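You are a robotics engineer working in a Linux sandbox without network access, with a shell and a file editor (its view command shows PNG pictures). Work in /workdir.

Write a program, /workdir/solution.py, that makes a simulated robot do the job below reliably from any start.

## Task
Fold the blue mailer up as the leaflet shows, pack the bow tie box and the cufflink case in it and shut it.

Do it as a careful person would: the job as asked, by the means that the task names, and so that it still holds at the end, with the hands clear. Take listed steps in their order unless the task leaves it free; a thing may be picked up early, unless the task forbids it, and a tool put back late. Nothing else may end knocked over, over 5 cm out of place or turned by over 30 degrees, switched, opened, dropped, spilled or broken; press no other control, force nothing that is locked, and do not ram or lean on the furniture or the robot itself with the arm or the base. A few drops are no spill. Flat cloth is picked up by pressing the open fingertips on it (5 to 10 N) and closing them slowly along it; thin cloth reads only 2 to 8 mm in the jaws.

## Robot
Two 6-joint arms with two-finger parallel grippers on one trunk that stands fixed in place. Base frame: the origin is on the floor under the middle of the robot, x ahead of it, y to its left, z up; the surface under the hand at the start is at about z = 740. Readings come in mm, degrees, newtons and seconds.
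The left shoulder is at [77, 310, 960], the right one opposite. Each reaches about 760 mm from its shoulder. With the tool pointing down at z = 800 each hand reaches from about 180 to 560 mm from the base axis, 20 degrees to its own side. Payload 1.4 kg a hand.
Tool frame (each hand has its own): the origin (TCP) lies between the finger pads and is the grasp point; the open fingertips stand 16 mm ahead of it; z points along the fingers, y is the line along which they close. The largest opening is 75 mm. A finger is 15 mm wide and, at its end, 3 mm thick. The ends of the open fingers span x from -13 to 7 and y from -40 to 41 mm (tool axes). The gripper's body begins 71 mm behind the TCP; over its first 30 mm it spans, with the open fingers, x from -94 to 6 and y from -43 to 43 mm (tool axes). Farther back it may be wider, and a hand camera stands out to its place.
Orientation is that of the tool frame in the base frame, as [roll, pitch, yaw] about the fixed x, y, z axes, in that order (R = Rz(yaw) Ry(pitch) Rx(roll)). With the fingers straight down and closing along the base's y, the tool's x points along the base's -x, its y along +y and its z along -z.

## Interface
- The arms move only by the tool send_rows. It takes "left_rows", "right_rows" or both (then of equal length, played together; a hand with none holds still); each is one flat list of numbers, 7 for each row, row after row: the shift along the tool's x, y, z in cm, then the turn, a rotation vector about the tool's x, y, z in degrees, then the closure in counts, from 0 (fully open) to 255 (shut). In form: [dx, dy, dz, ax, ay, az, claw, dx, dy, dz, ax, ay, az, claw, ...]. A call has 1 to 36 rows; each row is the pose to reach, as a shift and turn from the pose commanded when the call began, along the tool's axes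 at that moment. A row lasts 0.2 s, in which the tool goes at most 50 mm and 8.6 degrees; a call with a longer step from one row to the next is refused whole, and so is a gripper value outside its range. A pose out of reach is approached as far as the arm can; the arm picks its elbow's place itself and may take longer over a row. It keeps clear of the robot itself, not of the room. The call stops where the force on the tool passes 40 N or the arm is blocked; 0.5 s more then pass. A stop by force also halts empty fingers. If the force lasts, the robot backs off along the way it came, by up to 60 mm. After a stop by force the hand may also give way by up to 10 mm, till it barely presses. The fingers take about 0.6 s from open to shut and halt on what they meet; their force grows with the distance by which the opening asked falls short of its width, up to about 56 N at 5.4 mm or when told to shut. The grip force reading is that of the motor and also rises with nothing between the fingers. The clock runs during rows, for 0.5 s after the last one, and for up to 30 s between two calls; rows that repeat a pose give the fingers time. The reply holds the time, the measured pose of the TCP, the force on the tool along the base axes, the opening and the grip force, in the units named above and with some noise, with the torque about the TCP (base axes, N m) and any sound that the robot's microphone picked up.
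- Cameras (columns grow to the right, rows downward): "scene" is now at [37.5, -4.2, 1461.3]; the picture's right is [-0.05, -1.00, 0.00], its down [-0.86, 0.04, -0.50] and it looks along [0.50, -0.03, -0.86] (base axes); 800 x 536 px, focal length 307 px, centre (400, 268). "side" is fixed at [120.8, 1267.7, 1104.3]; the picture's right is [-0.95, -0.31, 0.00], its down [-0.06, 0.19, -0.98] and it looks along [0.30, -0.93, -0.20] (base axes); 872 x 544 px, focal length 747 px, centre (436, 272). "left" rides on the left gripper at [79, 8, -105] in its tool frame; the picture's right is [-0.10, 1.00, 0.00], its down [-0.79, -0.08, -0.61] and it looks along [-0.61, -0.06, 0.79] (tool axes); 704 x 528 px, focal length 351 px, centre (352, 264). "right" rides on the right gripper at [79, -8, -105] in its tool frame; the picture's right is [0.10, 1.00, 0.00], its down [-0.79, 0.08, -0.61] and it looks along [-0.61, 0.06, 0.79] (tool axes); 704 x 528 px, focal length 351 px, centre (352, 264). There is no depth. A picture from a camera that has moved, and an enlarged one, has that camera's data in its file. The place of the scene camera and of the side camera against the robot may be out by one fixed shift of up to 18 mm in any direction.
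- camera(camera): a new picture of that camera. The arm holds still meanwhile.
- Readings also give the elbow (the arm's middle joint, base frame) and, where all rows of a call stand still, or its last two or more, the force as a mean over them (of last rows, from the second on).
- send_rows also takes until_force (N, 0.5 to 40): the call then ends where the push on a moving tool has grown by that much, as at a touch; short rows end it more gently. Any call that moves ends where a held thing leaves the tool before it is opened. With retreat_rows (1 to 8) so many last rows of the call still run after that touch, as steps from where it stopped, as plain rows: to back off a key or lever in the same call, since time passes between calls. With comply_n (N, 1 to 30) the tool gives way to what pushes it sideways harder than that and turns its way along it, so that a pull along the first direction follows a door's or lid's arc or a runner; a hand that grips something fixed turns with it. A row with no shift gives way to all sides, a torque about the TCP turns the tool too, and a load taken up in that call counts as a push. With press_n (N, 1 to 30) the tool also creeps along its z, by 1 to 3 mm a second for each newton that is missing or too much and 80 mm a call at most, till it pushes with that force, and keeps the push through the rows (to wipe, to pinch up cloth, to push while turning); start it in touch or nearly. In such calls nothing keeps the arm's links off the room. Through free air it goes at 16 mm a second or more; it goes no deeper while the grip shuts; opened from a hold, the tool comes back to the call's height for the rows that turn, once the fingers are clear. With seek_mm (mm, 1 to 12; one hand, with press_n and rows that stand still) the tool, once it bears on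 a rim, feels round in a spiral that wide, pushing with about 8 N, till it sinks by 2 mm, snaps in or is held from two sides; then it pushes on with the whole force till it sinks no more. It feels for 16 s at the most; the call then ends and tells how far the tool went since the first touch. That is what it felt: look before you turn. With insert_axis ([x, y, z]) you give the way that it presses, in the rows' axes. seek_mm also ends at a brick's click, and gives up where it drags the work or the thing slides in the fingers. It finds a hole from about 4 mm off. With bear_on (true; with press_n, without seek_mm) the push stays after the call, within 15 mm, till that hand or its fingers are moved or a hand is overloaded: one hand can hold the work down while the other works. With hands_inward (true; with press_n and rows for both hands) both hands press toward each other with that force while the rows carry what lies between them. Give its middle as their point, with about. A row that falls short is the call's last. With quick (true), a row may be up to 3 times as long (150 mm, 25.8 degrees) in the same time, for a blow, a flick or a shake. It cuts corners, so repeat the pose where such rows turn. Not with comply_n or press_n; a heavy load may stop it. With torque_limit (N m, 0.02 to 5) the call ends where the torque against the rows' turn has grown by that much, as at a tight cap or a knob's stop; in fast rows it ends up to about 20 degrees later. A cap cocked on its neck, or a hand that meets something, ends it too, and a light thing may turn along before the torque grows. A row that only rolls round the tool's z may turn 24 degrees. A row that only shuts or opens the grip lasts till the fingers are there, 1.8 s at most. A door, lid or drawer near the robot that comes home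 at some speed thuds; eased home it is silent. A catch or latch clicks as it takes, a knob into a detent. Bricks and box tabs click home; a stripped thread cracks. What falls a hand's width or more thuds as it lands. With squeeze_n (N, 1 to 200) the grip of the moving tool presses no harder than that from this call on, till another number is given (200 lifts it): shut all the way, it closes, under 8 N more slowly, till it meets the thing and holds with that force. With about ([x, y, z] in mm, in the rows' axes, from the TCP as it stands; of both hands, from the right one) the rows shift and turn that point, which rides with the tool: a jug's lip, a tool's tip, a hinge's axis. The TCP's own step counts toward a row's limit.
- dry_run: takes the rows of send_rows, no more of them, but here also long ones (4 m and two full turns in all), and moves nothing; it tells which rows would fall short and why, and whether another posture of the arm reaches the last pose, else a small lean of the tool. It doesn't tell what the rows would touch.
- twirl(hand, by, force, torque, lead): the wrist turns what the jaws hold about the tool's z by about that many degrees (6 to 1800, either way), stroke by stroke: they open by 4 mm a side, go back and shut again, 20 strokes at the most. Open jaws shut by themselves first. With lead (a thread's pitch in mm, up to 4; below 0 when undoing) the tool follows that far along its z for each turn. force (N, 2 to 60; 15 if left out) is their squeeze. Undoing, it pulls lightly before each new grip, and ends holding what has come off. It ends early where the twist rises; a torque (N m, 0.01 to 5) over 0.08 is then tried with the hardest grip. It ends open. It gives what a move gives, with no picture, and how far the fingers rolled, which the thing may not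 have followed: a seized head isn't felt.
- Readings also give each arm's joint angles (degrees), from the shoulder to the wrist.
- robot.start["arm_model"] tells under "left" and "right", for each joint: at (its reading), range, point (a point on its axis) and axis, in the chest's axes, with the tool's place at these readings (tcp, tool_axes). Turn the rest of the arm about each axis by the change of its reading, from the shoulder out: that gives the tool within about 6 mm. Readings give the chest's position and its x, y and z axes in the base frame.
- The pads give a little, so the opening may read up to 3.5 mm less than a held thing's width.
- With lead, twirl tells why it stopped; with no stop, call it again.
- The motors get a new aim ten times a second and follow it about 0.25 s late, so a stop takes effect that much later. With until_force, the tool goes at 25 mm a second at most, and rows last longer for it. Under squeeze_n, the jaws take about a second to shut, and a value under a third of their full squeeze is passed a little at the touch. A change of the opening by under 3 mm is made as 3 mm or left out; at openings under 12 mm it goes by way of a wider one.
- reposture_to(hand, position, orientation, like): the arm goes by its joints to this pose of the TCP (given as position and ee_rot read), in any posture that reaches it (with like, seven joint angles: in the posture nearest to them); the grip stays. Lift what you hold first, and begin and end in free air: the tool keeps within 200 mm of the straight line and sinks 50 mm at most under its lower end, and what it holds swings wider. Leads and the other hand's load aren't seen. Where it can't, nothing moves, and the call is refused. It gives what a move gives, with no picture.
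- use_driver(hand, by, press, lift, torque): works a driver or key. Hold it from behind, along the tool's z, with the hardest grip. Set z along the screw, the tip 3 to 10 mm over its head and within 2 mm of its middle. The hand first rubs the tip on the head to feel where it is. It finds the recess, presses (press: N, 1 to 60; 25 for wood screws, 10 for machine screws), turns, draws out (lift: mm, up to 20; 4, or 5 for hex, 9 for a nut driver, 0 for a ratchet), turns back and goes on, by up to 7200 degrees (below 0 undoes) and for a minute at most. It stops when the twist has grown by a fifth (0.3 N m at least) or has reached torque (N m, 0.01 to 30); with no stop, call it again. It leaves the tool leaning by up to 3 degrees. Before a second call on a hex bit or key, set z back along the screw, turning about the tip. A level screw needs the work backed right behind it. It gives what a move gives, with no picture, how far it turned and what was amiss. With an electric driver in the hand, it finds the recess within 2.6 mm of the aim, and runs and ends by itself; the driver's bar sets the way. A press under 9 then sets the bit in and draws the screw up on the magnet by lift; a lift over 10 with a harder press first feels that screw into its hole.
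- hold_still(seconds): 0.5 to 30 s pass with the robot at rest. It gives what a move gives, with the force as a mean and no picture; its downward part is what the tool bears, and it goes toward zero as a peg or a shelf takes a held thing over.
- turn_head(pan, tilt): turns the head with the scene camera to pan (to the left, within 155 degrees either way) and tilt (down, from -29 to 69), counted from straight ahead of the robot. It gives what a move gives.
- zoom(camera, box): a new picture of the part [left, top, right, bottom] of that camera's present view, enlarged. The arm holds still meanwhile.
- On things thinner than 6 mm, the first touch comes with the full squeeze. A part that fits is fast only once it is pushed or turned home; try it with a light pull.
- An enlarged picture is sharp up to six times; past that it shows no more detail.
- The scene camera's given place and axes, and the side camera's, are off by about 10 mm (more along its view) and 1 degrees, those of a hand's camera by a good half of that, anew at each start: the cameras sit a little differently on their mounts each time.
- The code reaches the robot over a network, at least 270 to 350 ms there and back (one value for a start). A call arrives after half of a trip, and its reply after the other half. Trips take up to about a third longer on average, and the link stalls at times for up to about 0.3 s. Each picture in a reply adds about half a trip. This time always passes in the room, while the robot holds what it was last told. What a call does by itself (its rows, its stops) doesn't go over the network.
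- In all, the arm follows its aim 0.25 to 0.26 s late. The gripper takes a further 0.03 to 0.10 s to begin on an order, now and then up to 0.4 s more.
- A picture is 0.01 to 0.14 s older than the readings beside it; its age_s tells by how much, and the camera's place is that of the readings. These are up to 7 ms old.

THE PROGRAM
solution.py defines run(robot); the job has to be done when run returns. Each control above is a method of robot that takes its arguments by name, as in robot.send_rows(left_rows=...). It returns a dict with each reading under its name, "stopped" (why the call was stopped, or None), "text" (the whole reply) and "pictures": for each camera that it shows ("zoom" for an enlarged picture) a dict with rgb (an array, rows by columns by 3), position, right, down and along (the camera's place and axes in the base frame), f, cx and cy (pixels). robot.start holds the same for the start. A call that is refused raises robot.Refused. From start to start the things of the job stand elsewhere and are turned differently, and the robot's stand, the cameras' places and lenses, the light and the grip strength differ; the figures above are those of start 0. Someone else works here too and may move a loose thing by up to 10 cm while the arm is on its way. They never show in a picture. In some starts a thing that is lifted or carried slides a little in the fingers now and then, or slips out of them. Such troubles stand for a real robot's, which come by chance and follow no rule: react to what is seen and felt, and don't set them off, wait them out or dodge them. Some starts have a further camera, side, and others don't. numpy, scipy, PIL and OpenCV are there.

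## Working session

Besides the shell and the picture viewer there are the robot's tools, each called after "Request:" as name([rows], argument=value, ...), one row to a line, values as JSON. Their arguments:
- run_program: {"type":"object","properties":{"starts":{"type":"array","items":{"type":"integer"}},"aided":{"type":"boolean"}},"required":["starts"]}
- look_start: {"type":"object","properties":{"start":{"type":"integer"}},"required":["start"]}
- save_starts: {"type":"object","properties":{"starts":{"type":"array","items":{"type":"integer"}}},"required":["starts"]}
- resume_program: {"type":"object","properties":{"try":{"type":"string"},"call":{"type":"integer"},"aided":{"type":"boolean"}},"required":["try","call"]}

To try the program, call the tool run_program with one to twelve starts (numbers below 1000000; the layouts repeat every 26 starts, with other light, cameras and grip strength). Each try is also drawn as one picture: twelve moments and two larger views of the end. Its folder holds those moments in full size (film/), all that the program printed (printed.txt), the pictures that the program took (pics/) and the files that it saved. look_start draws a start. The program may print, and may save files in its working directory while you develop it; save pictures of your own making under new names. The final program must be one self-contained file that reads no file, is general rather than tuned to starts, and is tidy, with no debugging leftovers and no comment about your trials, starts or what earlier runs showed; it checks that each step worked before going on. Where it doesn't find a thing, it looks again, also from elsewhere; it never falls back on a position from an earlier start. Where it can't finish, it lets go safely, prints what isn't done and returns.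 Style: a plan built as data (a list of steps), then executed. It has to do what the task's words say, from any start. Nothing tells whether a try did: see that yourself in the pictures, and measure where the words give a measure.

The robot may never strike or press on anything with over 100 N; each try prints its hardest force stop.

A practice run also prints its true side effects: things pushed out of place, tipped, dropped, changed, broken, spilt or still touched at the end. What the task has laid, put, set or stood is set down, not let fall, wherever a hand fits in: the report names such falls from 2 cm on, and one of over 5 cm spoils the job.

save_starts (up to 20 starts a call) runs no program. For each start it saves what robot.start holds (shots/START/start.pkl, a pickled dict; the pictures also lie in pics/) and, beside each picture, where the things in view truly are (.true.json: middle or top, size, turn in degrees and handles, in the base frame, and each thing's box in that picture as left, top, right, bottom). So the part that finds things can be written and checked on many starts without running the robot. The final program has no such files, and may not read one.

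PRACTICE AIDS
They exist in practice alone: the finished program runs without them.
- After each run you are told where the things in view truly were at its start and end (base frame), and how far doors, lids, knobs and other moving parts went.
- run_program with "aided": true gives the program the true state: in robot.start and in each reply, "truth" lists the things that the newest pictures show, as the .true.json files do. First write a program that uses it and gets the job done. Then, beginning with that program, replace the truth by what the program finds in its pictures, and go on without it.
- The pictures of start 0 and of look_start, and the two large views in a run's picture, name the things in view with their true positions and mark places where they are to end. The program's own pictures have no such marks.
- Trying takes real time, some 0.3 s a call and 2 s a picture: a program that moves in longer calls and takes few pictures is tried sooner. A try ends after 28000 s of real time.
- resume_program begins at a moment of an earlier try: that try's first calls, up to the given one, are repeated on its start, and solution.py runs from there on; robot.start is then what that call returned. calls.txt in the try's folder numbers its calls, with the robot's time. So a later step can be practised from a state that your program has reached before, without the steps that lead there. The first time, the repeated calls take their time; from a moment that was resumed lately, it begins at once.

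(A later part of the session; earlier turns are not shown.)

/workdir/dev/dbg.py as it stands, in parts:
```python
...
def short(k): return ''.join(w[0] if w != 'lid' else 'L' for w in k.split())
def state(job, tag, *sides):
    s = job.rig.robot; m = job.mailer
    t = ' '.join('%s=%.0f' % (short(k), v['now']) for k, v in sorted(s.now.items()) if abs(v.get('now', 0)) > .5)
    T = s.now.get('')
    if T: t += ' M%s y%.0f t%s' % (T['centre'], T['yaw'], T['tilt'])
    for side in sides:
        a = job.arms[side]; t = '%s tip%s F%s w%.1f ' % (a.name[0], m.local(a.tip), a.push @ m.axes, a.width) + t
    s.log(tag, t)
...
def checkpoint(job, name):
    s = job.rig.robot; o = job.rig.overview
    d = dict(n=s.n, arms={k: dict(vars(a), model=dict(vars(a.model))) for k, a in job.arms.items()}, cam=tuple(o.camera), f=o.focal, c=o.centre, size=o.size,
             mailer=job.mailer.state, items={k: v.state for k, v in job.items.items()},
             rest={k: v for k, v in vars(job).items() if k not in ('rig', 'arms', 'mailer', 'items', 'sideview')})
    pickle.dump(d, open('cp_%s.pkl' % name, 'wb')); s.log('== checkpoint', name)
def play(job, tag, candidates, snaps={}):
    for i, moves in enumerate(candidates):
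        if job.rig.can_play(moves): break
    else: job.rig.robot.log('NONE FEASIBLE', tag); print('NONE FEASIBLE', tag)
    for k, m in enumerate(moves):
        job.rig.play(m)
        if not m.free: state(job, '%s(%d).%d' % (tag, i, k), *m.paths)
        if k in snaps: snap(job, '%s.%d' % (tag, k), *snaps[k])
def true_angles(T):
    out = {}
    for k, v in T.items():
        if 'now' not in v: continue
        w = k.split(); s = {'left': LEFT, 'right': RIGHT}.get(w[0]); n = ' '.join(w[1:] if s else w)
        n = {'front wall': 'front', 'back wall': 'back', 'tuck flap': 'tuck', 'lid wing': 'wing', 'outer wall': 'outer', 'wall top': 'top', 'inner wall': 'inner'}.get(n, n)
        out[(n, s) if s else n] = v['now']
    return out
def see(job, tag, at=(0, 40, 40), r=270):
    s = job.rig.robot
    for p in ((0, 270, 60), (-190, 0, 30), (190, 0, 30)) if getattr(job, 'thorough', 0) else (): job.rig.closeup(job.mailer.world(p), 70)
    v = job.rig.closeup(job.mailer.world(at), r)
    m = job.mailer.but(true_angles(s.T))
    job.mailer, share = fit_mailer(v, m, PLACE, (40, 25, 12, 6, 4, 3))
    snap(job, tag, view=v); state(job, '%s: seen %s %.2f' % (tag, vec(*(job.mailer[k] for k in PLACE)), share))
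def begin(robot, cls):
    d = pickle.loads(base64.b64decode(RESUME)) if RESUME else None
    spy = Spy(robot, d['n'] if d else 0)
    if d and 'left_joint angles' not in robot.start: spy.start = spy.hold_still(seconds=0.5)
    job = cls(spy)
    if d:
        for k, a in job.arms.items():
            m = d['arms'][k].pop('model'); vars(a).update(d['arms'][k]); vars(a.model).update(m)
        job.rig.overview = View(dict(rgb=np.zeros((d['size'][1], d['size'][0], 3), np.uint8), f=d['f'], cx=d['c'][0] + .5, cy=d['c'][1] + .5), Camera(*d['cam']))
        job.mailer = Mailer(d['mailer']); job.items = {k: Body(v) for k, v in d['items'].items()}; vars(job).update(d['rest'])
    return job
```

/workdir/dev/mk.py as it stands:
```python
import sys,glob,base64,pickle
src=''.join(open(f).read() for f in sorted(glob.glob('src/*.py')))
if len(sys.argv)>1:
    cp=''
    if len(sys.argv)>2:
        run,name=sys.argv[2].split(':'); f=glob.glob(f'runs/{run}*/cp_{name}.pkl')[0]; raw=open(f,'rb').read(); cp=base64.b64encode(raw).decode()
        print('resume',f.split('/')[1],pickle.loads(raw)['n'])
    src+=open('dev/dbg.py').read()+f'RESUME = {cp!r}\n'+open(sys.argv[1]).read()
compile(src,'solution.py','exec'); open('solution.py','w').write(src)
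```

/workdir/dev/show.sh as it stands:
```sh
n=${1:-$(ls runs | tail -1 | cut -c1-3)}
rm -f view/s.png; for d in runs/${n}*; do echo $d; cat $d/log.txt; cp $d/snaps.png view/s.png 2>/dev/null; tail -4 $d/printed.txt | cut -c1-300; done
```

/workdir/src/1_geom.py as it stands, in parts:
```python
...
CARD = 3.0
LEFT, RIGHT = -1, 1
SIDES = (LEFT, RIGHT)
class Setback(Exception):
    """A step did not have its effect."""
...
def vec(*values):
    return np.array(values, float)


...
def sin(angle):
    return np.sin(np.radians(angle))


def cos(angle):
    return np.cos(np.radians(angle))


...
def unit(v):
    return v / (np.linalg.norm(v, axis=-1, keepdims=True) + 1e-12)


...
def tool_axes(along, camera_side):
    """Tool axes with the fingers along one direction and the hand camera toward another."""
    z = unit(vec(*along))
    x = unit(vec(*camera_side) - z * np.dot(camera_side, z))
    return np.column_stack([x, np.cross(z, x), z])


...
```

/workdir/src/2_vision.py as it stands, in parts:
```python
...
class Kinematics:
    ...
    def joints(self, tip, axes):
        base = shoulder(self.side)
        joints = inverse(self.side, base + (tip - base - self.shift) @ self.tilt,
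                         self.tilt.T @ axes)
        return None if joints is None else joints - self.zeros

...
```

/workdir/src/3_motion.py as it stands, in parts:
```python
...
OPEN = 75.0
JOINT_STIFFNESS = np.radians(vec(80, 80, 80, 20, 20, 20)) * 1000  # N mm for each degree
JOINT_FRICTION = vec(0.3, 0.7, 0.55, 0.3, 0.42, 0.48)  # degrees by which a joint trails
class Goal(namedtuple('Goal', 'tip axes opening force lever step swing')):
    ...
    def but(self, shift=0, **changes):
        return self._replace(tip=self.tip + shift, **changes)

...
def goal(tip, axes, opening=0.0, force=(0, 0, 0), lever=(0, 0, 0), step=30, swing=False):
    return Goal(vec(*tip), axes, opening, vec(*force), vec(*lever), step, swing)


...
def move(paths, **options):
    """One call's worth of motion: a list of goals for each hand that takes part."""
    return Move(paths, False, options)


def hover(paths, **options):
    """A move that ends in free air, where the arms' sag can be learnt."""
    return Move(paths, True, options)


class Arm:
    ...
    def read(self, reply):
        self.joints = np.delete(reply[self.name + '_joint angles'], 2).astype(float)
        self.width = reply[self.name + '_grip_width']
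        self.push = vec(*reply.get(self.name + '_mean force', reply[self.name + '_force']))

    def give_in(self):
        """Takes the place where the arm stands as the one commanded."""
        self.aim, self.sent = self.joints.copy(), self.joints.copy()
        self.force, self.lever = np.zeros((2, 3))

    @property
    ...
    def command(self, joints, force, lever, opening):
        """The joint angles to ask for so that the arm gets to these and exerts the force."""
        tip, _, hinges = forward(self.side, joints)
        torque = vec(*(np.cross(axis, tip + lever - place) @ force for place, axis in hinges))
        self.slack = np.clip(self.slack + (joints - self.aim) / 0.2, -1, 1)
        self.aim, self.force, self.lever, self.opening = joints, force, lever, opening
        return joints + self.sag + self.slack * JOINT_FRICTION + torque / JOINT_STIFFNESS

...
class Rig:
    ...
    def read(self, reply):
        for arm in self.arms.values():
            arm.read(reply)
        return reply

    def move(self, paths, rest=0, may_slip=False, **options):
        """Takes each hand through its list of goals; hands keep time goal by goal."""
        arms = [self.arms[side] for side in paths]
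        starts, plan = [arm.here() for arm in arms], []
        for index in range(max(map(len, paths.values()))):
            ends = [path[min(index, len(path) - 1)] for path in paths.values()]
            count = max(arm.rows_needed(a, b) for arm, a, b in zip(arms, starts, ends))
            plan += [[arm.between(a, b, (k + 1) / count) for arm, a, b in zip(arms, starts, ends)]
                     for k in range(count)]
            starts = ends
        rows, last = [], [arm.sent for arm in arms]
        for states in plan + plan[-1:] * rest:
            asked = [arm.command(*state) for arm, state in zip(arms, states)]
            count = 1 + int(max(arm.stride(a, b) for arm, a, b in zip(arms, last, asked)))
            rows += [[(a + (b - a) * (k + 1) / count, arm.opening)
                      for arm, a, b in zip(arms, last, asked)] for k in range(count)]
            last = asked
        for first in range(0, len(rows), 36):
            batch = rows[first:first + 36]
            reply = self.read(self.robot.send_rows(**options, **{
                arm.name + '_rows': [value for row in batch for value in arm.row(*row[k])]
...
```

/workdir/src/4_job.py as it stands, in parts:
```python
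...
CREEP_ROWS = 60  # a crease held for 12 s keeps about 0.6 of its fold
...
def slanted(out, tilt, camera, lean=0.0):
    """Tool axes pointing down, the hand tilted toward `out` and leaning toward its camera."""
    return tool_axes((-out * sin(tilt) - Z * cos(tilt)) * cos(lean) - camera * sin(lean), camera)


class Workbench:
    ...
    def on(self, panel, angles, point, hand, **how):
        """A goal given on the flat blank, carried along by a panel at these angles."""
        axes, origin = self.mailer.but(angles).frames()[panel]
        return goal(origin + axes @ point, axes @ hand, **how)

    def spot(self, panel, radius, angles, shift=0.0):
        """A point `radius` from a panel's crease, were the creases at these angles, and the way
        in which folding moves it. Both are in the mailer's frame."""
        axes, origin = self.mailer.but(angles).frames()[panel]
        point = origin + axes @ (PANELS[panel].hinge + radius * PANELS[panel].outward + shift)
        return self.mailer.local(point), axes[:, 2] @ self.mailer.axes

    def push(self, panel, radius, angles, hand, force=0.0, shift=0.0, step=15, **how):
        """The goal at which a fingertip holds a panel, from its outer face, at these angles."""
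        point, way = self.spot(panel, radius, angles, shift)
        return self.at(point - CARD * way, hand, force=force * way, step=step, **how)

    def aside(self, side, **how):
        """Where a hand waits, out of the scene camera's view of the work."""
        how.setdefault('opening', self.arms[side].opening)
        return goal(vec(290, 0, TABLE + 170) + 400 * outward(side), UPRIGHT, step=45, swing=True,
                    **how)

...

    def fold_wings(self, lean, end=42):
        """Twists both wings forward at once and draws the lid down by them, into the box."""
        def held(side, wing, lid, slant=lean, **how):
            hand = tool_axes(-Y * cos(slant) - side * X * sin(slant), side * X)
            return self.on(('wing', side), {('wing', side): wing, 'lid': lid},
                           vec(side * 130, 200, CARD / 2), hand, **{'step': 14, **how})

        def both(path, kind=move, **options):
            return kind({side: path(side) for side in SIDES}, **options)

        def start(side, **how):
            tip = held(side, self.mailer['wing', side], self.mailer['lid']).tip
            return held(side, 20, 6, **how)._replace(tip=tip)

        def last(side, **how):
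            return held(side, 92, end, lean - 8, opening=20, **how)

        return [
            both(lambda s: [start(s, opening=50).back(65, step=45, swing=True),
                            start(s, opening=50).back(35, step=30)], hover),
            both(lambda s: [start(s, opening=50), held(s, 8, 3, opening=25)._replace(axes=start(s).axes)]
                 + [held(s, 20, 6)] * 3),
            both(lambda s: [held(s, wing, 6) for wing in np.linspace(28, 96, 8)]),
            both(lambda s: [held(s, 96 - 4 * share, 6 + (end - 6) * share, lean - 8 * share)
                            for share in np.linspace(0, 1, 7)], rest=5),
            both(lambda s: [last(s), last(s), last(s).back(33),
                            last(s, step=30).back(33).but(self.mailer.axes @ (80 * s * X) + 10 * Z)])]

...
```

Request:
resume_program(try="040_start4", call=168, aided=true)

```text
start 4: the program crashed; ended at 471 s after 15 calls; force stops 0; side effects: none; picture: runs/041_start4/film.png
truly, at the start (base frame, mm): blue mailer middle [447.0, 2.0, 741.0], turned 38.0 degrees; bow tie box middle [533.0, 450.0, 749.0], turned 56.0 degrees; blue mailer inside top [444.0, 5.0, 743.0], turned 38.0 degrees; cufflink case middle [506.0, -296.0, 751.0], turned 116.0 degrees; blue mailer tuck flap middle [282.0, 217.0, 741.0], turned to -0.0 degrees (shut 90.0, open 0.0); blue mailer right lid wing middle [423.0, 216.0, 741.0], turned to 0.0 degrees (shut 90.0, open 0.0); blue mailer left front ear middle [406.0, -144.0, 741.0], turned to -0.0 degrees (shut 90.0, open 0.0); blue mailer left inner wall middle [284.0, -123.0, 741.0], turned to -0.0 degrees (shut 90.0, open 0.0); blue mailer lid middle [335.0, 148.0, 741.0], turned to -0.0 degrees (shut 90.0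, open 0.0)
truly, at the end (base frame, mm): blue mailer middle [365.0, 6.0, 741.0], turned -78.0 degrees; bow tie box middle [533.0, 450.0, 749.0], turned 56.0 degrees; blue mailer inside top [369.0, 7.0, 743.0], turned -78.0 degrees; cufflink case middle [473.0, -305.0, 751.0], turned 156.0 degrees; blue mailer back wall middle [423.0, 18.0, 775.0], turned to 90.9 degrees (shut 90.0, open 0.0); blue mailer lid middle [406.0, 14.0, 864.0], turned to 15.2 degrees (shut 90.0, open 0.0); blue mailer tuck flap middle [375.0, 8.0, 944.0], turned to 16.2 degrees (shut 90.0, open 0.0); blue mailer right lid wing middle [409.0, -90.0, 859.0], turned to 52.3 degrees (shut 90.0, open 0.0); blue mailer right wall top middle [385.0, -88.0, 809.0], turned to 86.3 degrees (shut 90.0, open 0.0); blue mailer right inner wall middle [384.0, -84.0, 776.0], turned to 93.0 degrees (shut 90.0, open 0.0); blue mailer right outer wall middle [385.0, -91.0, 775.0], turned to 89.6 degrees (shut 90.0, open 0.0); blue mailer left inner wall middle [347.0, 95.0, 776.0], turned to 93.4 degrees (shut 90.0, open 0.0); blue mailer left wall top middle [346.0, 99.0, 809.0], turned to 86.0 degrees (shut 90.0, open 0.0); blue mailer left lid wing middle [367.0, 111.0, 859.0], turned to 51.3 degrees (shut 90.0, open 0.0); blue mailer left outer wall middle [345.0, 102.0, 775.0], turned to 89.6 degrees (shut 90.0, open 0.0); blue mailer front wall middle [307.0, -6.0, 775.0], turned to 89.4 degrees (shut 90.0, open 0.0)
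truly, parts that move: blue mailer tuck flap turns from 90 (shut) to 0 (open) degrees: -0 at the start, -0 to 16.3 on the way, 16.2 at the end; blue mailer right lid wing turns from 90 (shut) to 0 (open) degrees: 0 at the start, 0 to 95.7 on the way, 52.3 at the end; blue mailer left front ear turns from 90 (shut) to 0 (open) degrees: -0 at the start, -0 to 89.5 on the way, 89.5 at the end; blue mailer left inner wall turns from 90 (shut) to 0 (open) degrees: -0 at the start, -0 to 99.6 on the way, 93.4 at the end; blue mailer lid turns from 90 (shut) to 0 (open) degrees: -0 at the start, -1 to 33.1 on the way, 15.2 at the end; blue mailer left wall top turns from 90 (shut) to 0 (open) degrees: 79.7 at the start, 79.7 to 86 on the way, 86 at the end; blue mailer left lid wing turns from 90 (shut) to 0 (open) degrees: 0.3 at the start, 0.3 to 95.5 on the way, 51.3 at the end; blue mailer right wall top turns from 90 (shut) to 0 (open) degrees: 77.4 at the start, 77.4 to 86.3 on the way, 86.3 at the end
Traceback (most recent call last):
  File "solution.py", line 1339, in run
    play(j,'bend',[j.bend_tuck(RIGHT,l) for l in (20,10,30)],{1:at,2:at})
    ~~~~^^^^^^^^^^^^^^^^^^^^^^^^^^^^^^^^^^^^^^^^^^^^^^^^^^^^^^^^^^^^^^^^^
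  File "solution.py", line 1300, in play
    job.rig.play(m)
    ~~~~~~~~~~~~^^^
  File "solution.py", line 747, in play
    self.move(paths, **options)
    ~~~~~~~~~^^^^^^^^^^^^^^^^^^
  File "solution.py", line 742, in move
    raise Setback(f'a move was stopped: {stopped}')
<run_path>.Setback: a move was stopped: out of reach
```

```bash
cd /workdir && sh dev/show.sh | sed -E 's/ (lfe|rfe|lbe|rbe|low|row|liw|riw|lwt|rwt)=[0-9]+//g'
```

```text
runs/041_start4
170/437s draw(0).1 r tip[ 79.6  13.6 135.4] F[-1.4 -2.3 -0.9] w0.0 l tip[-80.4  11.3 136.5] F[-0.7  3.  -1.2] w0.0 bw=91 lLw=52 L=15 rLw=53 tf=16 M[402.0, -2.0, 741.0] y-83 t0
174/453s draw(0).2 r tip[ 80.7 -17.6  91.8] F[0.8 0.2 1.6] w0.0 l tip[-79.9 -19.4  91.9] F[-0.8  0.6  1.5] w0.0 bw=91 lLw=51 L=15 rLw=52 M[367.0, 6.0, 741.0] y-79 t0
176/456s draw(0).3 r tip[105.8 -14.9  90.8] F[-1.9 -4.3  1. ] w0.0 l tip[-104.3  -14.4   89.1] F[ 0.9 -1.5  0. ] w0.0 bw=91 lLw=51 L=15 rLw=52 M[365.0, 6.0, 741.0] y-78 t0
178/458s draw(0).4 r tip[152.7 -14.4 110.5] F[-2.9 -6.5  1.1] w0.0 l tip[-154.4  -16.1  103.3] F[ 1.2 -0.7 -2.5] w0.0 bw=91 lLw=51 L=15 rLw=52 M[365.0, 6.0, 741.0] y-78 t0
180/460s drawn: seen [421.9   5.8 -96.2] 0.05 lLw=51 L=15 rLw=52 tf=16 M[365.0, 6.0, 741.0] y-78 t0
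180/460s == checkpoint drawn
182/467s stop(0).1 l tip[-0.5 64.1 50.1] F[ 2.7  8.6 -1.5] w0.0 bw=91 lLw=51 L=15 rLw=52 tf=16 M[365.0, 6.0, 741.0] y-78 t0
183/471s    !! right hand out of reach, approached as far as the arm can: row 13 (row 13: the arm would meet the other arm; short by 6.0 mm and 1.0 degrees)
    ~~~~~~~~~^^^^^^^^^^^^^^^^^^
  File "solution.py", line 742, in move
    raise Setback(f'a move was stopped: {stopped}')
<run_path>.Setback: a move was stopped: out of reach
```

View /workdir/view/s.png

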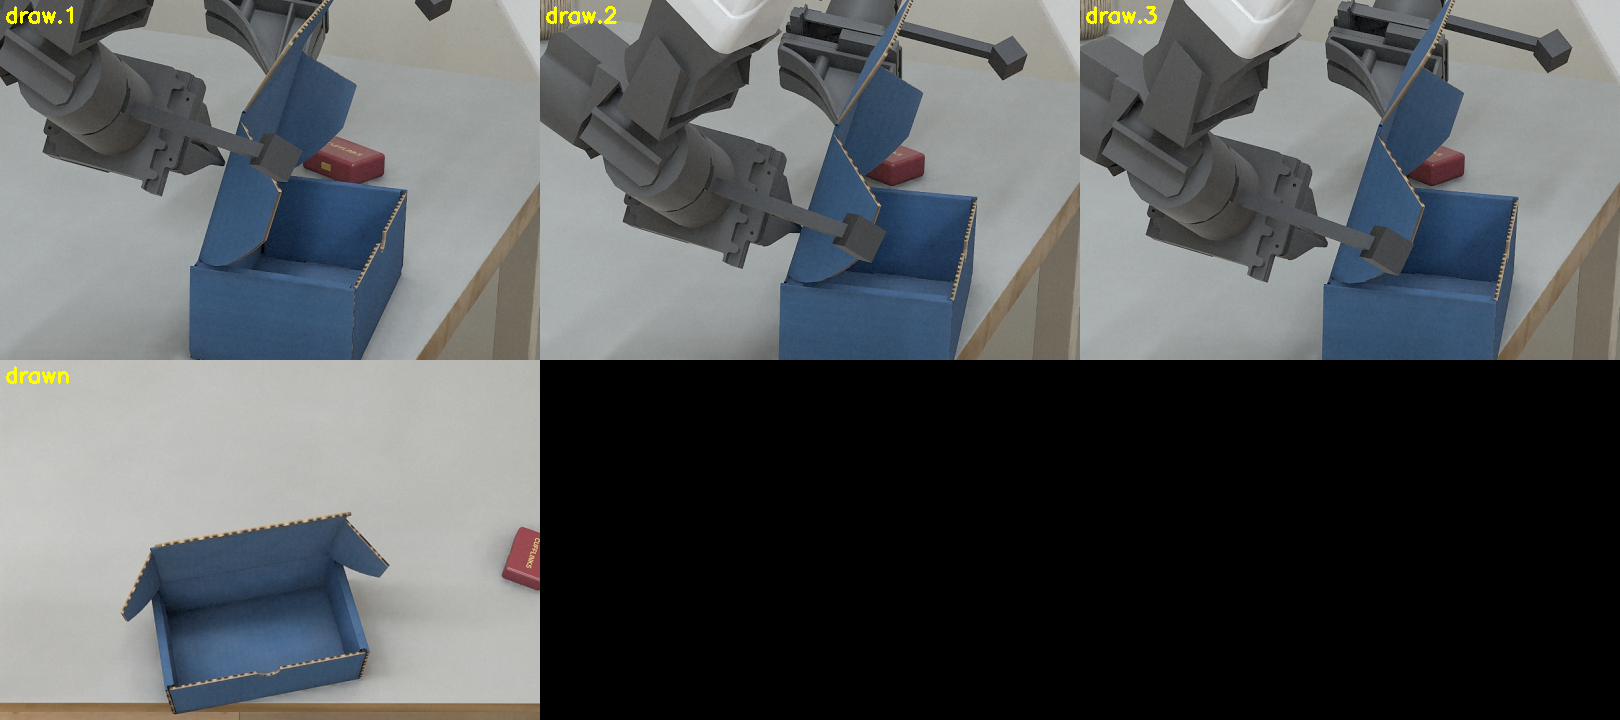

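```bash
cd /workdir
python3 - <<'E'
s=open('src/3_motion.py').read()
s=s.replace('''        self.aim, self.sent = self.joints.copy(), self.joints.copy()
''','''        self.aim, self.sent = self.joints.copy(), self.joints.copy()
        self.strain = np.zeros(6)
''')
s=s.replace('''        return joints + self.sag + self.slack * JOINT_FRICTION + torque / JOINT_STIFFNESS''','''        return (joints + self.sag + self.strain + self.slack * JOINT_FRICTION
                + torque / JOINT_STIFFNESS)''')
s=s.replace('''    def move(self, paths, rest=0, may_slip=False, **options):
        """Takes each hand through its list of goals; hands keep time goal by goal."""''','''    def move(self, paths, rest=0, may_slip=False, firm=False, **options):
        """Takes each hand through its list of goals; hands keep time goal by goal.

        What the arms fall short of a firm move's end is made up for in the next firm move.
        """''')
s=s.replace('''        for states in plan + plan[-1:] * rest:
''','''        for index, states in enumerate(plan + plan[-1:] * rest):
            for arm in () if firm else arms:
                arm.strain *= 1 - 1 / max(min(len(plan), 4) - index, 1)
''')
s=s.replace('''                raise Setback(f'a move was stopped: {stopped}')
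        return reply''','''                raise Setback(f'a move was stopped: {stopped}')
        for arm in arms if firm else ():
            arm.strain = np.clip(arm.strain + 0.8 * (arm.aim - arm.joints), -5, 5)
        return reply''')
open('src/3_motion.py','w').write(s)
s=open('src/4_job.py').read()
a=s.index("    def fold_wings")
s=s[:a]+'''    def wing_grip(self, side, wing, lid, lean=40, **how):
        hand = tool_axes(-Y * cos(lean) - side * X * sin(lean), side * X)
        return self.on(('wing', side), {('wing', side): wing, 'lid': lid},
                       vec(side * 131, 200, CARD / 2), hand, **{'step': 14, **how})

    def fold_wings(self, end):
        """Twists both wings forward at once and draws the lid down by them, into the box."""
        held = self.wing_grip

        def both(path, kind=move, **options):
            return kind({side: path(side) for side in SIDES}, **options)

        def start(side, **how):
            tip = held(side, self.mailer['wing', side], self.mailer['lid']).tip
            return held(side, 20, 6, **how)._replace(tip=tip)

        return [
            both(lambda s: [start(s, opening=50).back(65, step=45, swing=True),
                            start(s, opening=50).back(35, step=30)], hover),
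            both(lambda s: [start(s, opening=50), held(s, 8, 3, opening=25)._replace(axes=start(s).axes)]
                 + [held(s, 20, 6)] * 3),
            both(lambda s: [held(s, wing, 6) for wing in np.linspace(28, 93, 8)]),
            both(lambda s: [held(s, 93, lid) for lid in np.linspace(6, end, 6)] + [held(s, 89, end)])]

    def leave_wing(self, side, lid):
        around = self.wing_grip(side, 89, lid, opening=18)
        return [around, around, around.back(30),
                around.back(30, step=30).but(self.mailer.axes @ (90 * side * X) + 25 * Z)]

    def corner(self, side, lean, lid, tuck, radius, tilt, force, roof=0.0):
        """The goal at which the nearer fingertip holds the tuck flap at these angles, while
        the other finger lies `roof` above the lid."""
        opening = min((radius * sin(tuck) + 2 + roof) / cos(lid - tilt), OPEN)
        point, _ = self.spot('tuck', radius, {'lid': lid, 'tuck': tuck})
        hinge, _ = self.spot('lid', 0, {})
        at = self.push('tuck', radius, {'lid': lid, 'tuck': tuck}, slanted(-Y, tilt, side * X, lean),
                       step=12, opening=opening, finger=-Y)
        return at.but(force=self.mailer.axes @ unit(hinge - point) * force)

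    def shut_lid(self, side, lean, stop_tilt, lid=38):
        def corner(*stage):
            return self.corner(side, lean, *stage)

        def sweep(start, end):
            stages = np.linspace(start, end, 4)[1:]
            return move({side: [corner(*stage) for stage in stages],
                         -side: [stop.but(force=-0.75 * stage[4] * back) for stage in stages]}, firm=True)

        def roof(angle, force):
            return self.push('lid', 98, {'lid': angle}, slanted(-Y, 30, side * X, lean), force,
                             step=10, opening=55, finger=Y)

        back, away = self.mailer.axes @ Y, self.mailer.axes @ (side * X)
        stop = self.at(vec(0, 65 + 14 * sin(stop_tilt), 54), slanted(-Y, stop_tilt, -side * X, 40), step=10)
        stages = [(lid, 18, 50, 8, 0, 30), (50, 30, 50, 12, 2, 30), (52, 55, 50, 22, 3, 25), (51, 80, 48, 33, 4, 15),
                  (50, 100, 46, 42, 5, 6), (52, 110, 45, 45, 6, 0), (60, 109, 38, 47, 6.5, 0),
                  (67, 105, 31, 48, 7, 0), (72, 100, 25, 48, 4, 0)]
        land = corner(*stages[0])
        return [
            move({side: self.leave_wing(side, lid)}),
            hover({side: [land.but(150 * away + 50 * Z, step=45, swing=True), land.but(40 * Z, step=30),
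                          land.but(15 * Z, step=30)]}),
            move({side: [land]}),
            move({-side: self.leave_wing(-side, lid)}),
            hover({-side: [stop.but(-190 * away - 40 * back + 60 * Z, step=45, swing=True),
                           stop.but(-100 * away + 10 * back + 30 * Z, step=30), stop.but(10 * back, step=30)]}),
            move({-side: [stop]}),
            *(sweep(a, b) for a, b in zip(stages, stages[1:])),
            move({side: [roof(72, 3), roof(80, 4), roof(91, 5), roof(91, 8)], -side: [stop]}, rest=CREEP_ROWS),
            move({side: [roof(90, 0), roof(80, 0), roof(60, 0)]}),
            move({side: [roof(60, 0).but(60 * Z, step=30)], -side: [stop.but(10 * back - 100 * away + 60 * Z, step=30)]})]
'''
open('src/4_job.py','w').write(s)
s=open('dev/dbg.py').read()
s=s.replace("vars(a).update(d['arms'][k]);","vars(a).update(d['arms'][k]); a.strain = np.zeros(6);")
s=s.replace("if abs(v.get('now', 0)) > .5)","if abs(v.get('now', 0)) > .5 and (not getattr(job, 'only', 0) or short(k) in job.only))")
open('dev/dbg.py','w').write(s)
E
cat > dev/x.py <<'E'
def run(robot):
    j=begin(robot,Workbench); log=j.rig.robot.log; j.only=('L','tf','lLw','rLw','fw','bw')
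    def away(): j.rig.play(hover({s:[j.aside(s)] for s in SIDES}))
    at=('side',(0,0,100),130)
    play(j,'wings',[j.fold_wings(38)])
    play(j,'shut',[j.shut_lid(RIGHT,l,t) for l in (30,25,35) for t in (0,8,16)],{2:at,5:at,7:at,9:at,10:at,12:at,13:at,14:at})
    away(); see(j,'shut',r=200)
E
python3 dev/mk.py dev/x.py 040:box && python3 dev/fake.py '' 400,0,-90 415,0,-90
```

```text
resume 040_start4 156
 ok, sim time 68
   shut [0, 0, 0, 0, 0, 0, 0, 0, 0]
     stand 0 1 2 [352. -88. 848.]
     stand 0 1 3 [ 352. -178.  873.]
     stand 3 -1 2 [352.  88. 848.]
     stand 3 -1 3 [352. 178. 873.]
NONE FEASIBLE shut
UNREACHABLE ('play', 756, 'right') [ 352. -178.  873.] [ 1.   0.  -0.2] [ 38.   7. 175. -74. 126.  16.]
400,0,-90 ok, sim time 68
415,0,-90 ok, sim time 68
```

Request:
resume_program(try="040_start4", call=156, aided=true)

```text
start 4: the program crashed; ended at 455 s after 23 calls; force stops 0; side effects: gift mailer lid is still touched; gift mailer flap is still touched; picture: runs/042_start4/film.png
truly, at the start (base frame, mm): blue mailer middle [447.0, 2.0, 741.0], turned 38.0 degrees; bow tie box middle [533.0, 450.0, 749.0], turned 56.0 degrees; blue mailer inside top [444.0, 5.0, 743.0], turned 38.0 degrees; cufflink case middle [506.0, -296.0, 751.0], turned 116.0 degrees; blue mailer tuck flap middle [282.0, 217.0, 741.0], turned to -0.0 degrees (shut 90.0, open 0.0); blue mailer right lid wing middle [423.0, 216.0, 741.0], turned to 0.0 degrees (shut 90.0, open 0.0); blue mailer left front ear middle [406.0, -144.0, 741.0], turned to -0.0 degrees (shut 90.0, open 0.0); blue mailer left inner wall middle [284.0, -123.0, 741.0], turned to -0.0 degrees (shut 90.0, open 0.0); blue mailer lid middle [335.0, 148.0, 741.0],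 turned to -0.0 degrees (shut 90.0, open 0.0)
truly, at the end (base frame, mm): blue mailer middle [437.0, 4.0, 741.0], turned -78.0 degrees; bow tie box middle [533.0, 450.0, 749.0], turned 56.0 degrees; blue mailer inside top [441.0, 5.0, 743.0], turned -78.0 degrees; cufflink case middle [473.0, -305.0, 751.0], turned 156.0 degrees; blue mailer tuck flap middle [363.0, -12.0, 864.0], turned to 9.9 degrees (shut 90.0, open 0.0); blue mailer back wall middle [494.0, 16.0, 775.0], turned to 91.1 degrees (shut 90.0, open 0.0); blue mailer lid middle [442.0, 5.0, 833.0], turned to 64.0 degrees (shut 90.0, open 0.0); blue mailer front wall middle [379.0, -9.0, 775.0], turned to 89.5 degrees (shut 90.0, open 0.0); blue mailer right lid wing middle [450.0, -83.0, 810.0], turned to 88.6 degrees (shut 90.0, open 0.0); blue mailer right wall top middle [457.0, -89.0, 809.0], turned to 87.3 degrees (shut 90.0, open 0.0); blue mailer right inner wall middle [456.0, -86.0, 776.0], turned to 92.0 degrees (shut 90.0, open 0.0); blue mailer left lid wing middle [413.0, 88.0, 810.0], turned to 88.6 degrees (shut 90.0, open 0.0); blue mailer right outer wall middle [457.0, -93.0, 775.0], turned to 89.6 degrees (shut 90.0, open 0.0); blue mailer left wall top middle [417.0, 97.0, 809.0], turned to 87.7 degrees (shut 90.0, open 0.0); blue mailer right front ear middle [424.0, -96.0, 774.0], turned to 89.5 degrees (shut 90.0, open 0.0); blue mailer left inner wall middle [418.0, 93.0, 776.0], turned to 91.7 degrees (shut 90.0, open 0.0)
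truly, parts that move: blue mailer tuck flap turns from 90 (shut) to 0 (open) degrees: -0 at the start, -0 to 40.4 on the way, 9.9 at the end; blue mailer right lid wing turns from 90 (shut) to 0 (open) degrees: 0 at the start, 0 to 91.9 on the way, 88.6 at the end; blue mailer left front ear turns from 90 (shut) to 0 (open) degrees: -0 at the start, -0 to 89.5 on the way, 89.5 at the end; blue mailer left inner wall turns from 90 (shut) to 0 (open) degrees: -0 at the start, -0 to 99.6 on the way, 91.7 at the end; blue mailer lid turns from 90 (shut) to 0 (open) degrees: -0 at the start, -1 to 64 on the way, 64 at the end; blue mailer left wall top turns from 90 (shut) to 0 (open) degrees: 79.7 at the start, 79.7 to 87.7 on the way, 87.7 at the end; blue mailer left lid wing turns from 90 (shut) to 0 (open) degrees: 0.3 at the start, 0.3 to 93.4 on the way, 88.6 at the end; blue mailer right wall top turns from 90 (shut) to 0 (open) degrees: 77.4 at the start, 77.4 to 87.3 on the way, 87.3 at the end
Traceback (most recent call last):
  File "solution.py", line 1324, in run
    play(j,'shut',[j.shut_lid(RIGHT,l,t) for l in (30,25,35) for t in (0,8,16)],{2:at,5:at,7:at,9:at,10:at,12:at,13:at,14:at})
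    ~~~~^^^^^^^^^^^^^^^^^^^^^^^^^^^^^^^^^^^^^^^^^^^^^^^^^^^^^^^^^^^^^^^^^^^^^^^^^^^^^^^^^^^^^^^^^^^^^^^^^^^^^^^^^^^^^^^^^^^^^^
  File "solution.py", line 1289, in play
    job.rig.play(m)
    ~~~~~~~~~~~~^^^
  File "solution.py", line 756, in play
    self.move(paths, **options)
    ~~~~~~~~~^^^^^^^^^^^^^^^^^^
  File "solution.py", line 749, in move
    raise Setback(f'a move was stopped: {stopped}')
<run_path>.Setback: a move was stopped: stopped in row 1 (right hand): the held thing left the tool; the commanded pose is now the measured one
```

```bash
cd /workdir && sh dev/show.sh
```

```text
runs/042_start4
158/414s wings(0).1 r tip[130.8  41.7 141.1] F[ 1.   5.7 -0.2] w2.1 l tip[-127.2   45.   145.7] F[-0.1  5.7  1.4] w2.1 lLw=22 L=4 rLw=18 tf=16 M[438.0, -11.0, 742.0] y-90 t0
159/418s wings(0).2 r tip[ 86.7  13.3 138.7] F[ 4.3 -3.9  0.3] w2.1 l tip[-81.9  13.3 142.5] F[-1.8 -0.4  1.6] w2.1 lLw=93 L=4 rLw=92 tf=16 M[438.0, -12.0, 742.0] y-89 t0
160/420s wings(0).3 r tip[ 93.2 -18.6 103.4] F[-1.1  0.9  2.4] w2.1 l tip[-85.1 -16.8 106.3] F[1.2 0.2 2.6] w2.1 lLw=91 L=35 rLw=88 tf=16 M[439.0, -14.0, 742.0] y-90 t1
161/423s shut(0).0 r tip[176.7 -49.5 131.6] F[-2.1  2.9 -4.9] w18.0 fw=89 lLw=90 L=35 rLw=87 tf=16 M[441.0, -14.0, 742.0] y-89 t1
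163/430s shut(0).2 r tip[  0.3 -21.4 193.6] F[-0.3 -0.1  1.6] w55.2 bw=91 fw=89 lLw=88 L=36 rLw=87 tf=17 M[447.0, -5.0, 742.0] y-86 t0
166/434s shut(0).3 l tip[-176.4  -46.7  134.9] F[ 3.1  0.3 -4.5] w18.0 fw=89 lLw=84 L=24 rLw=84 tf=18 M[447.0, -5.0, 741.0] y-86 t0
168/442s shut(0).5 l tip[-1.7 65.6 47.5] F[2.5 6.1 0. ] w0.0 bw=91 fw=89 lLw=80 L=19 rLw=80 tf=18 M[422.0, -14.0, 741.0] y-81 t0
170/444s shut(0).6 l tip[-0.  59.1 46.8] F[ 3.1  7.5 -0.3] w0.0 r tip[ -0.1 -28.3 171.9] F[-1.   4.4  4. ] w72.0 bw=91 fw=89 lLw=79 L=19 rLw=79 tf=18 M[417.0, -15.0, 741.0] y-79 t0
171/446s shut(0).7 l tip[-0.7 57.8 48.5] F[ 1.   2.6 -2.2] w0.0 r tip[ -1.2 -27.3 162. ] F[0.2 1.3 3. ] w75.0 bw=91 fw=89 lLw=79 L=18 rLw=79 tf=18 M[416.0, -15.0, 741.0] y-79 t0
173/448s shut(0).8 l tip[ 0.6 57.1 50. ] F[ 1.8  3.8 -0.5] w0.0 r tip[ -4.  -25.1 148.4] F[-1.3  0.6  7.5] w68.1 bw=91 fw=89 lLw=81 L=22 rLw=81 tf=26 M[412.0, -13.0, 742.0] y-79 t0
174/450s shut(0).9 l tip[ 1.8 60.4 53.5] F[ 2.3  5.1 -1.7] w0.0 r tip[ -7.2 -13.7 148.2] F[-0.7  0.8 10. ] w54.6 bw=91 fw=89 lLw=82 L=23 rLw=82 tf=35 M[416.0, -9.0, 741.0] y-79 t0
176/452s shut(0).10 l tip[ 1.4 59.7 52.1] F[ 1.4  2.3 -0.5] w0.0 r tip[ -9.4  -9.3 151. ] F[ 3.8 -2.3 13.2] w45.9 bw=91 fw=89 lLw=82 L=24 rLw=82 tf=40 M[417.0, -8.0, 741.0] y-79 t0
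178/454s shut(0).11 l tip[-4.5 74.6 54.2] F[ 1.1  1.1 -0.7] w0.0 r tip[ -8.2 -30.4 115.2] F[0.  0.1 5.8] w39.0 bw=91 fw=90 lLw=88 L=54 rLw=88 tf=8 M[438.0, 3.0, 741.0] y-77 t0
179/455s    KEY stopped in row 1 (right hand) the held thing left the tool; the commanded pose is now the measured one
179/455s    !! stopped in row 1 (right hand): the held thing left the tool; the commanded pose is now the measured one
    ~~~~~~~~~^^^^^^^^^^^^^^^^^^
  File "solution.py", line 749, in move
    raise Setback(f'a move was stopped: {stopped}')
<run_path>.Setback: a move was stopped: stopped in row 1 (right hand): the held thing left the tool; the commanded pose is now the measured one
```

View /workdir/view/s.png

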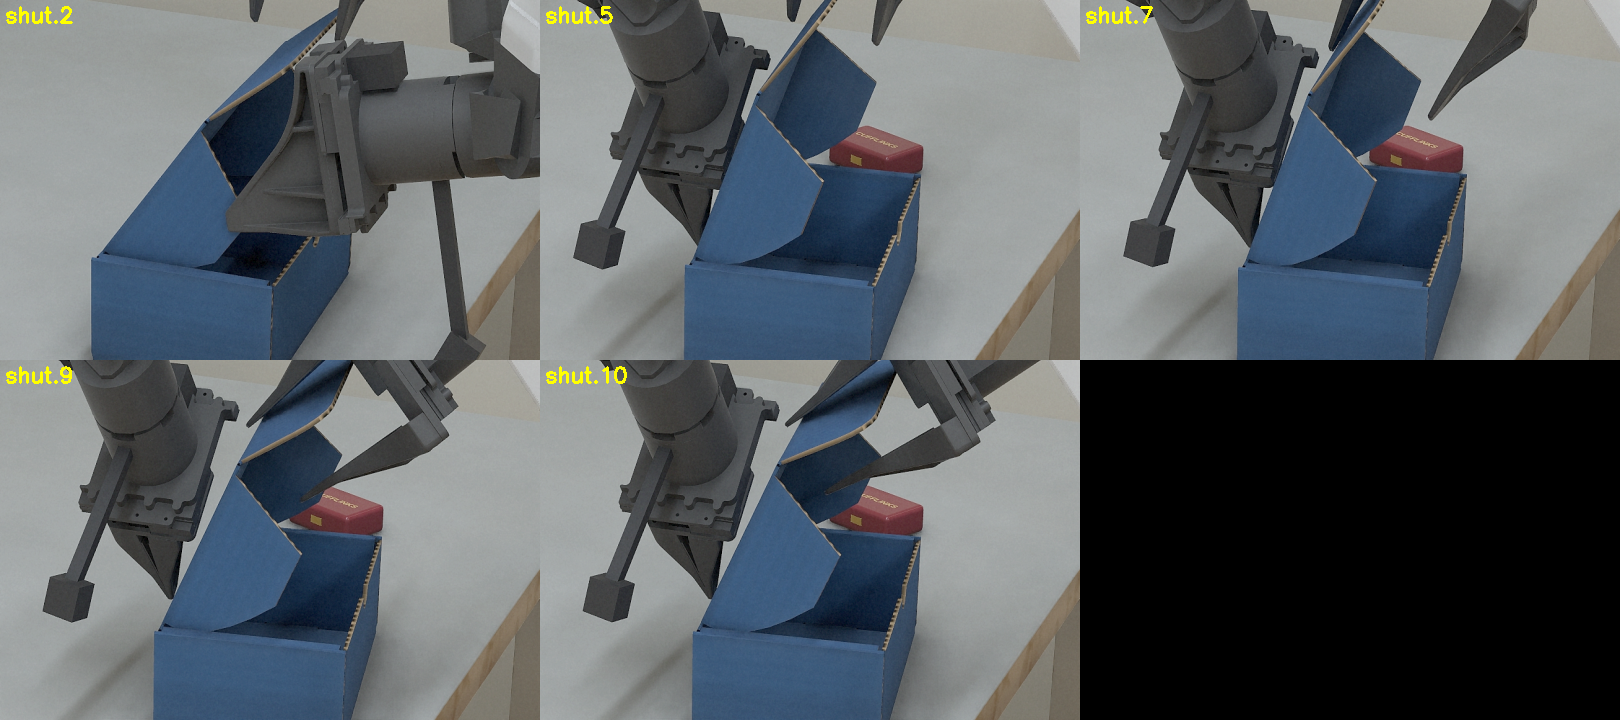

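```bash
cd /workdir
python3 - <<'E'
s=open('src/4_job.py').read()
s=s.replace("def wing_grip(self, side, wing, lid, lean=40, **how):","def wing_grip(self, side, wing, lid, lean=37, **how):")
s=s.replace('''            both(lambda s: [held(s, 93, lid) for lid in np.linspace(6, end, 6)] + [held(s, 89, end)])]
''','''            both(lambda s: [held(s, 93, lid) for lid in np.linspace(6, end, 6)] + [held(s, 89, end)],
                 rest=CREEP_ROWS),
            both(lambda s: self.leave_wing(s, end))]

    def lower_lid(self, side, lean, end):
        """Presses the lid down by its tuck flap and waits."""
        def pressed(lid, bend, force=0.0):
            return self.push('tuck', 22, {'lid': lid, 'tuck': self.mailer['tuck'] + bend},
                             slanted(-Y, 0, side * X, lean), force, step=12)

        lid = self.mailer['lid']
        return [hover({side: [pressed(lid - 8, 0).but(self.mailer.axes @ (130 * side * X) + 50 * Z, step=45, swing=True),
                              pressed(lid - 8, 0).but(20 * Z, step=30)]}),
                move({side: [pressed(angle, 5, angle / 40) for angle in np.linspace(lid - 8, end, 7)]},
                     rest=CREEP_ROWS),
                move({side: [pressed(angle, 0) for angle in (end - 10, end - 20, end - 30)]
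                      + [pressed(end - 30, 0).but(50 * Z, step=30)]})]
''')
a=s.index("    def shut_lid")
s=s[:a]+'''    def shut_lid(self, side, lean, stop_tilt):
        def corner(*stage):
            return self.corner(side, lean, *stage)

        def sweep(start, end):
            stages = np.linspace(start, end, 4)[1:]
            return move({side: [corner(*stage) for stage in stages],
                         -side: [stop.but(force=-0.75 * stage[4] * back) for stage in stages]}, firm=True, may_slip=True)

        def roof(angle, force):
            return self.push('lid', 98, {'lid': angle}, slanted(-Y, 30, side * X, lean), force,
                             step=10, opening=55, finger=Y)

        back, away = self.mailer.axes @ Y, self.mailer.axes @ (side * X)
        stop = self.at(vec(0, 65 + 14 * sin(stop_tilt), 56), slanted(-Y, stop_tilt, -side * X, 40), step=10)
        stages = [(self.mailer['lid'], self.mailer['tuck'], 47, 8, 0, 30), (50, 30, 47, 12, 1.5, 30), (51, 55, 47, 22, 2.5, 25), (51, 80, 47, 33, 3.5, 15),
                  (50, 100, 46, 42, 4.5, 6), (52, 110, 45, 45, 5, 0), (60, 109, 38, 47, 6, 0),
                  (67, 105, 31, 48, 6, 0), (72, 100, 25, 48, 4, 0)]
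        land = corner(*stages[0])
        return [
            hover({side: [land.but(150 * away + 50 * Z, step=45, swing=True), land.but(40 * Z, step=30),
                          land.but(15 * Z, step=30)],
                   -side: [stop.but(-190 * away - 10 * back + 60 * Z, step=45, swing=True),
                           stop.but(-130 * away + 18 * back + 30 * Z, step=30), stop.but(18 * back, step=30)]}),
            move({side: [land, corner(*stages[1])]}),
            move({-side: [stop]}, firm=True),
            *(sweep(a, b) for a, b in zip(stages[1:], stages[2:])),
            move({side: [roof(72, 3), roof(80, 4), roof(91, 5), roof(91, 8)], -side: [stop]}, rest=CREEP_ROWS, may_slip=True),
            move({side: [roof(90, 0), roof(80, 0), roof(60, 0)]}),
            move({side: [roof(60, 0).but(60 * Z, step=30)], -side: [stop.but(10 * back - 100 * away + 60 * Z, step=30)]})]
'''
open('src/4_job.py','w').write(s)
s=open('dev/dbg.py').read()
s=s.replace('''    m = job.mailer.but(true_angles(s.T))
''','''    m = job.mailer.but(true_angles(s.T))
    if s.now.get(''): T = s.now['']; m = m.but(dict(x=T['centre'][0] + 1, y=T['centre'][1] + 11.5, yaw=T['yaw']))
''')
open('dev/dbg.py','w').write(s)
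E
cat > dev/x.py <<'E'
def run(robot):
    j=begin(robot,Workbench); log=j.rig.robot.log; j.only=('L','tf','lLw','rLw','fw','bw'); fake=type(robot).__name__=='Fake'
    def away(): j.rig.play(hover({s:[j.aside(s)] for s in SIDES}))
    at=('side',(0,0,100),130)
    play(j,'wings',[j.fold_wings(e) for e in (43,40)])
    away(); see(j,'wings',r=200); checkpoint(j,'wings')
    if fake: j.mailer=j.mailer.but({'lid':24})
    play(j,'lower',[j.lower_lid(RIGHT,l,60) for l in (25,15,35)],{1:at})
    away(); see(j,'lower',r=200); checkpoint(j,'lower')
    if fake: j.mailer=j.mailer.but({'lid':45})
    play(j,'shut',[j.shut_lid(RIGHT,l,t) for l in (30,25,35) for t in (0,8,16)],{2:at,4:at,6:at,8:at,9:at,10:at})
    away(); see(j,'shut',r=200)
E
python3 dev/mk.py dev/x.py 040:box && python3 dev/fake.py '' 415,0,-90
```

```text
resume 040_start4 156
   wings [0, 1]
   lower [1, 0, 1]
 ok, sim time 102
   wings [0, 1]
   lower [1, 0, 1]
415,0,-90 ok, sim time 102
```

Request:
resume_program(try="040_start4", call=156, aided=true)

```text
start 4: the program ran to its end; ended at 520 s after 39 calls; force stops 0; side effects: gift mailer lid is still touched; gift mailer flap is still touched; gift mailer right side is still touched; picture: runs/043_start4/film.png
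truly, at the start (base frame, mm): blue mailer middle [447.0, 2.0, 741.0], turned 38.0 degrees; bow tie box middle [533.0, 450.0, 749.0], turned 56.0 degrees; blue mailer inside top [444.0, 5.0, 743.0], turned 38.0 degrees; cufflink case middle [506.0, -296.0, 751.0], turned 116.0 degrees; blue mailer tuck flap middle [282.0, 217.0, 741.0], turned to -0.0 degrees (shut 90.0, open 0.0); blue mailer right lid wing middle [423.0, 216.0, 741.0], turned to 0.0 degrees (shut 90.0, open 0.0); blue mailer left front ear middle [406.0, -144.0, 741.0], turned to -0.0 degrees (shut 90.0, open 0.0); blue mailer left inner wall middle [284.0, -123.0, 741.0], turned to -0.0 degrees (shut 90.0, open 0.0); blue mailer lid middle [335.0, 148.0, 741.0], turned to -0.0 degrees (shut 90.0, open 0.0)
truly, at the end (base frame, mm): blue mailer middle [258.0, -357.0, 813.0], turned 180.0 degrees; bow tie box middle [533.0, 450.0, 749.0], turned 56.0 degrees; blue mailer inside top [258.0, -361.0, 813.0], turned 180.0 degrees; cufflink case middle [470.0, -337.0, 751.0], turned -168.0 degrees; blue mailer lid middle [301.0, -438.0, 903.0], turned to 16.9 degrees (shut 90.0, open 0.0); blue mailer tuck flap middle [330.0, -412.0, 962.0], turned to 76.8 degrees (shut 90.0, open 0.0); blue mailer right lid wing middle [204.0, -426.0, 951.0], turned to 28.2 degrees (shut 90.0, open 0.0); blue mailer back wall middle [263.0, -424.0, 823.0], turned to 90.5 degrees (shut 90.0, open 0.0); blue mailer right wall top middle [200.0, -380.0, 911.0], turned to 94.8 degrees (shut 90.0, open 0.0); blue mailer left lid wing middle [400.0, -427.0, 857.0], turned to 28.2 degrees (shut 90.0, open 0.0); blue mailer left wall top middle [371.0, -381.0, 828.0], turned to 94.8 degrees (shut 90.0, open 0.0); blue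 mailer front wall middle [281.0, -313.0, 860.0], turned to 89.5 degrees (shut 90.0, open 0.0); blue mailer right inner wall middle [190.0, -368.0, 881.0], turned to 84.6 degrees (shut 90.0, open 0.0); blue mailer right outer wall middle [183.0, -368.0, 885.0], turned to 89.6 degrees (shut 90.0, open 0.0); blue mailer left inner wall middle [354.0, -369.0, 802.0], turned to 84.6 degrees (shut 90.0, open 0.0); blue mailer left outer wall middle [361.0, -369.0, 799.0], turned to 89.6 degrees (shut 90.0, open 0.0)
truly, parts that move: blue mailer tuck flap turns from 90 (shut) to 0 (open) degrees: -0 at the start, -0 to 81.8 on the way, 76.8 at the end; blue mailer right lid wing turns from 90 (shut) to 0 (open) degrees: 0 at the start, 0 to 92.3 on the way, 28.2 at the end; blue mailer left front ear turns from 90 (shut) to 0 (open) degrees: -0 at the start, -0 to 89.5 on the way, 89.5 at the end; blue mailer left inner wall turns from 90 (shut) to 0 (open) degrees: -0 at the start, -0 to 93.4 on the way, 84.6 at the end; blue mailer lid turns from 90 (shut) to 0 (open) degrees: -0 at the start, -1 to 38 on the way, 16.9 at the end; blue mailer left lid wing turns from 90 (shut) to 0 (open) degrees: 0.3 at the start, 0.3 to 92.1 on the way, 28.2 at the end; blue mailer left wall top turns from 90 (shut) to 0 (open) degrees: 86 at the start, 85.9 to 95.5 on the way, 94.8 at the end; blue mailer right wall top turns from 90 (shut) to 0 (open) degrees: 85.4 at the start, 85.4 to 95.2 on the way, 94.8 at the end
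solution.py:430: RuntimeWarning: invalid value encountered in scalar divide
  return mailer, np.sum(np.abs(residuals(x)) < reaches[-1] / 2) / len(ok)
```

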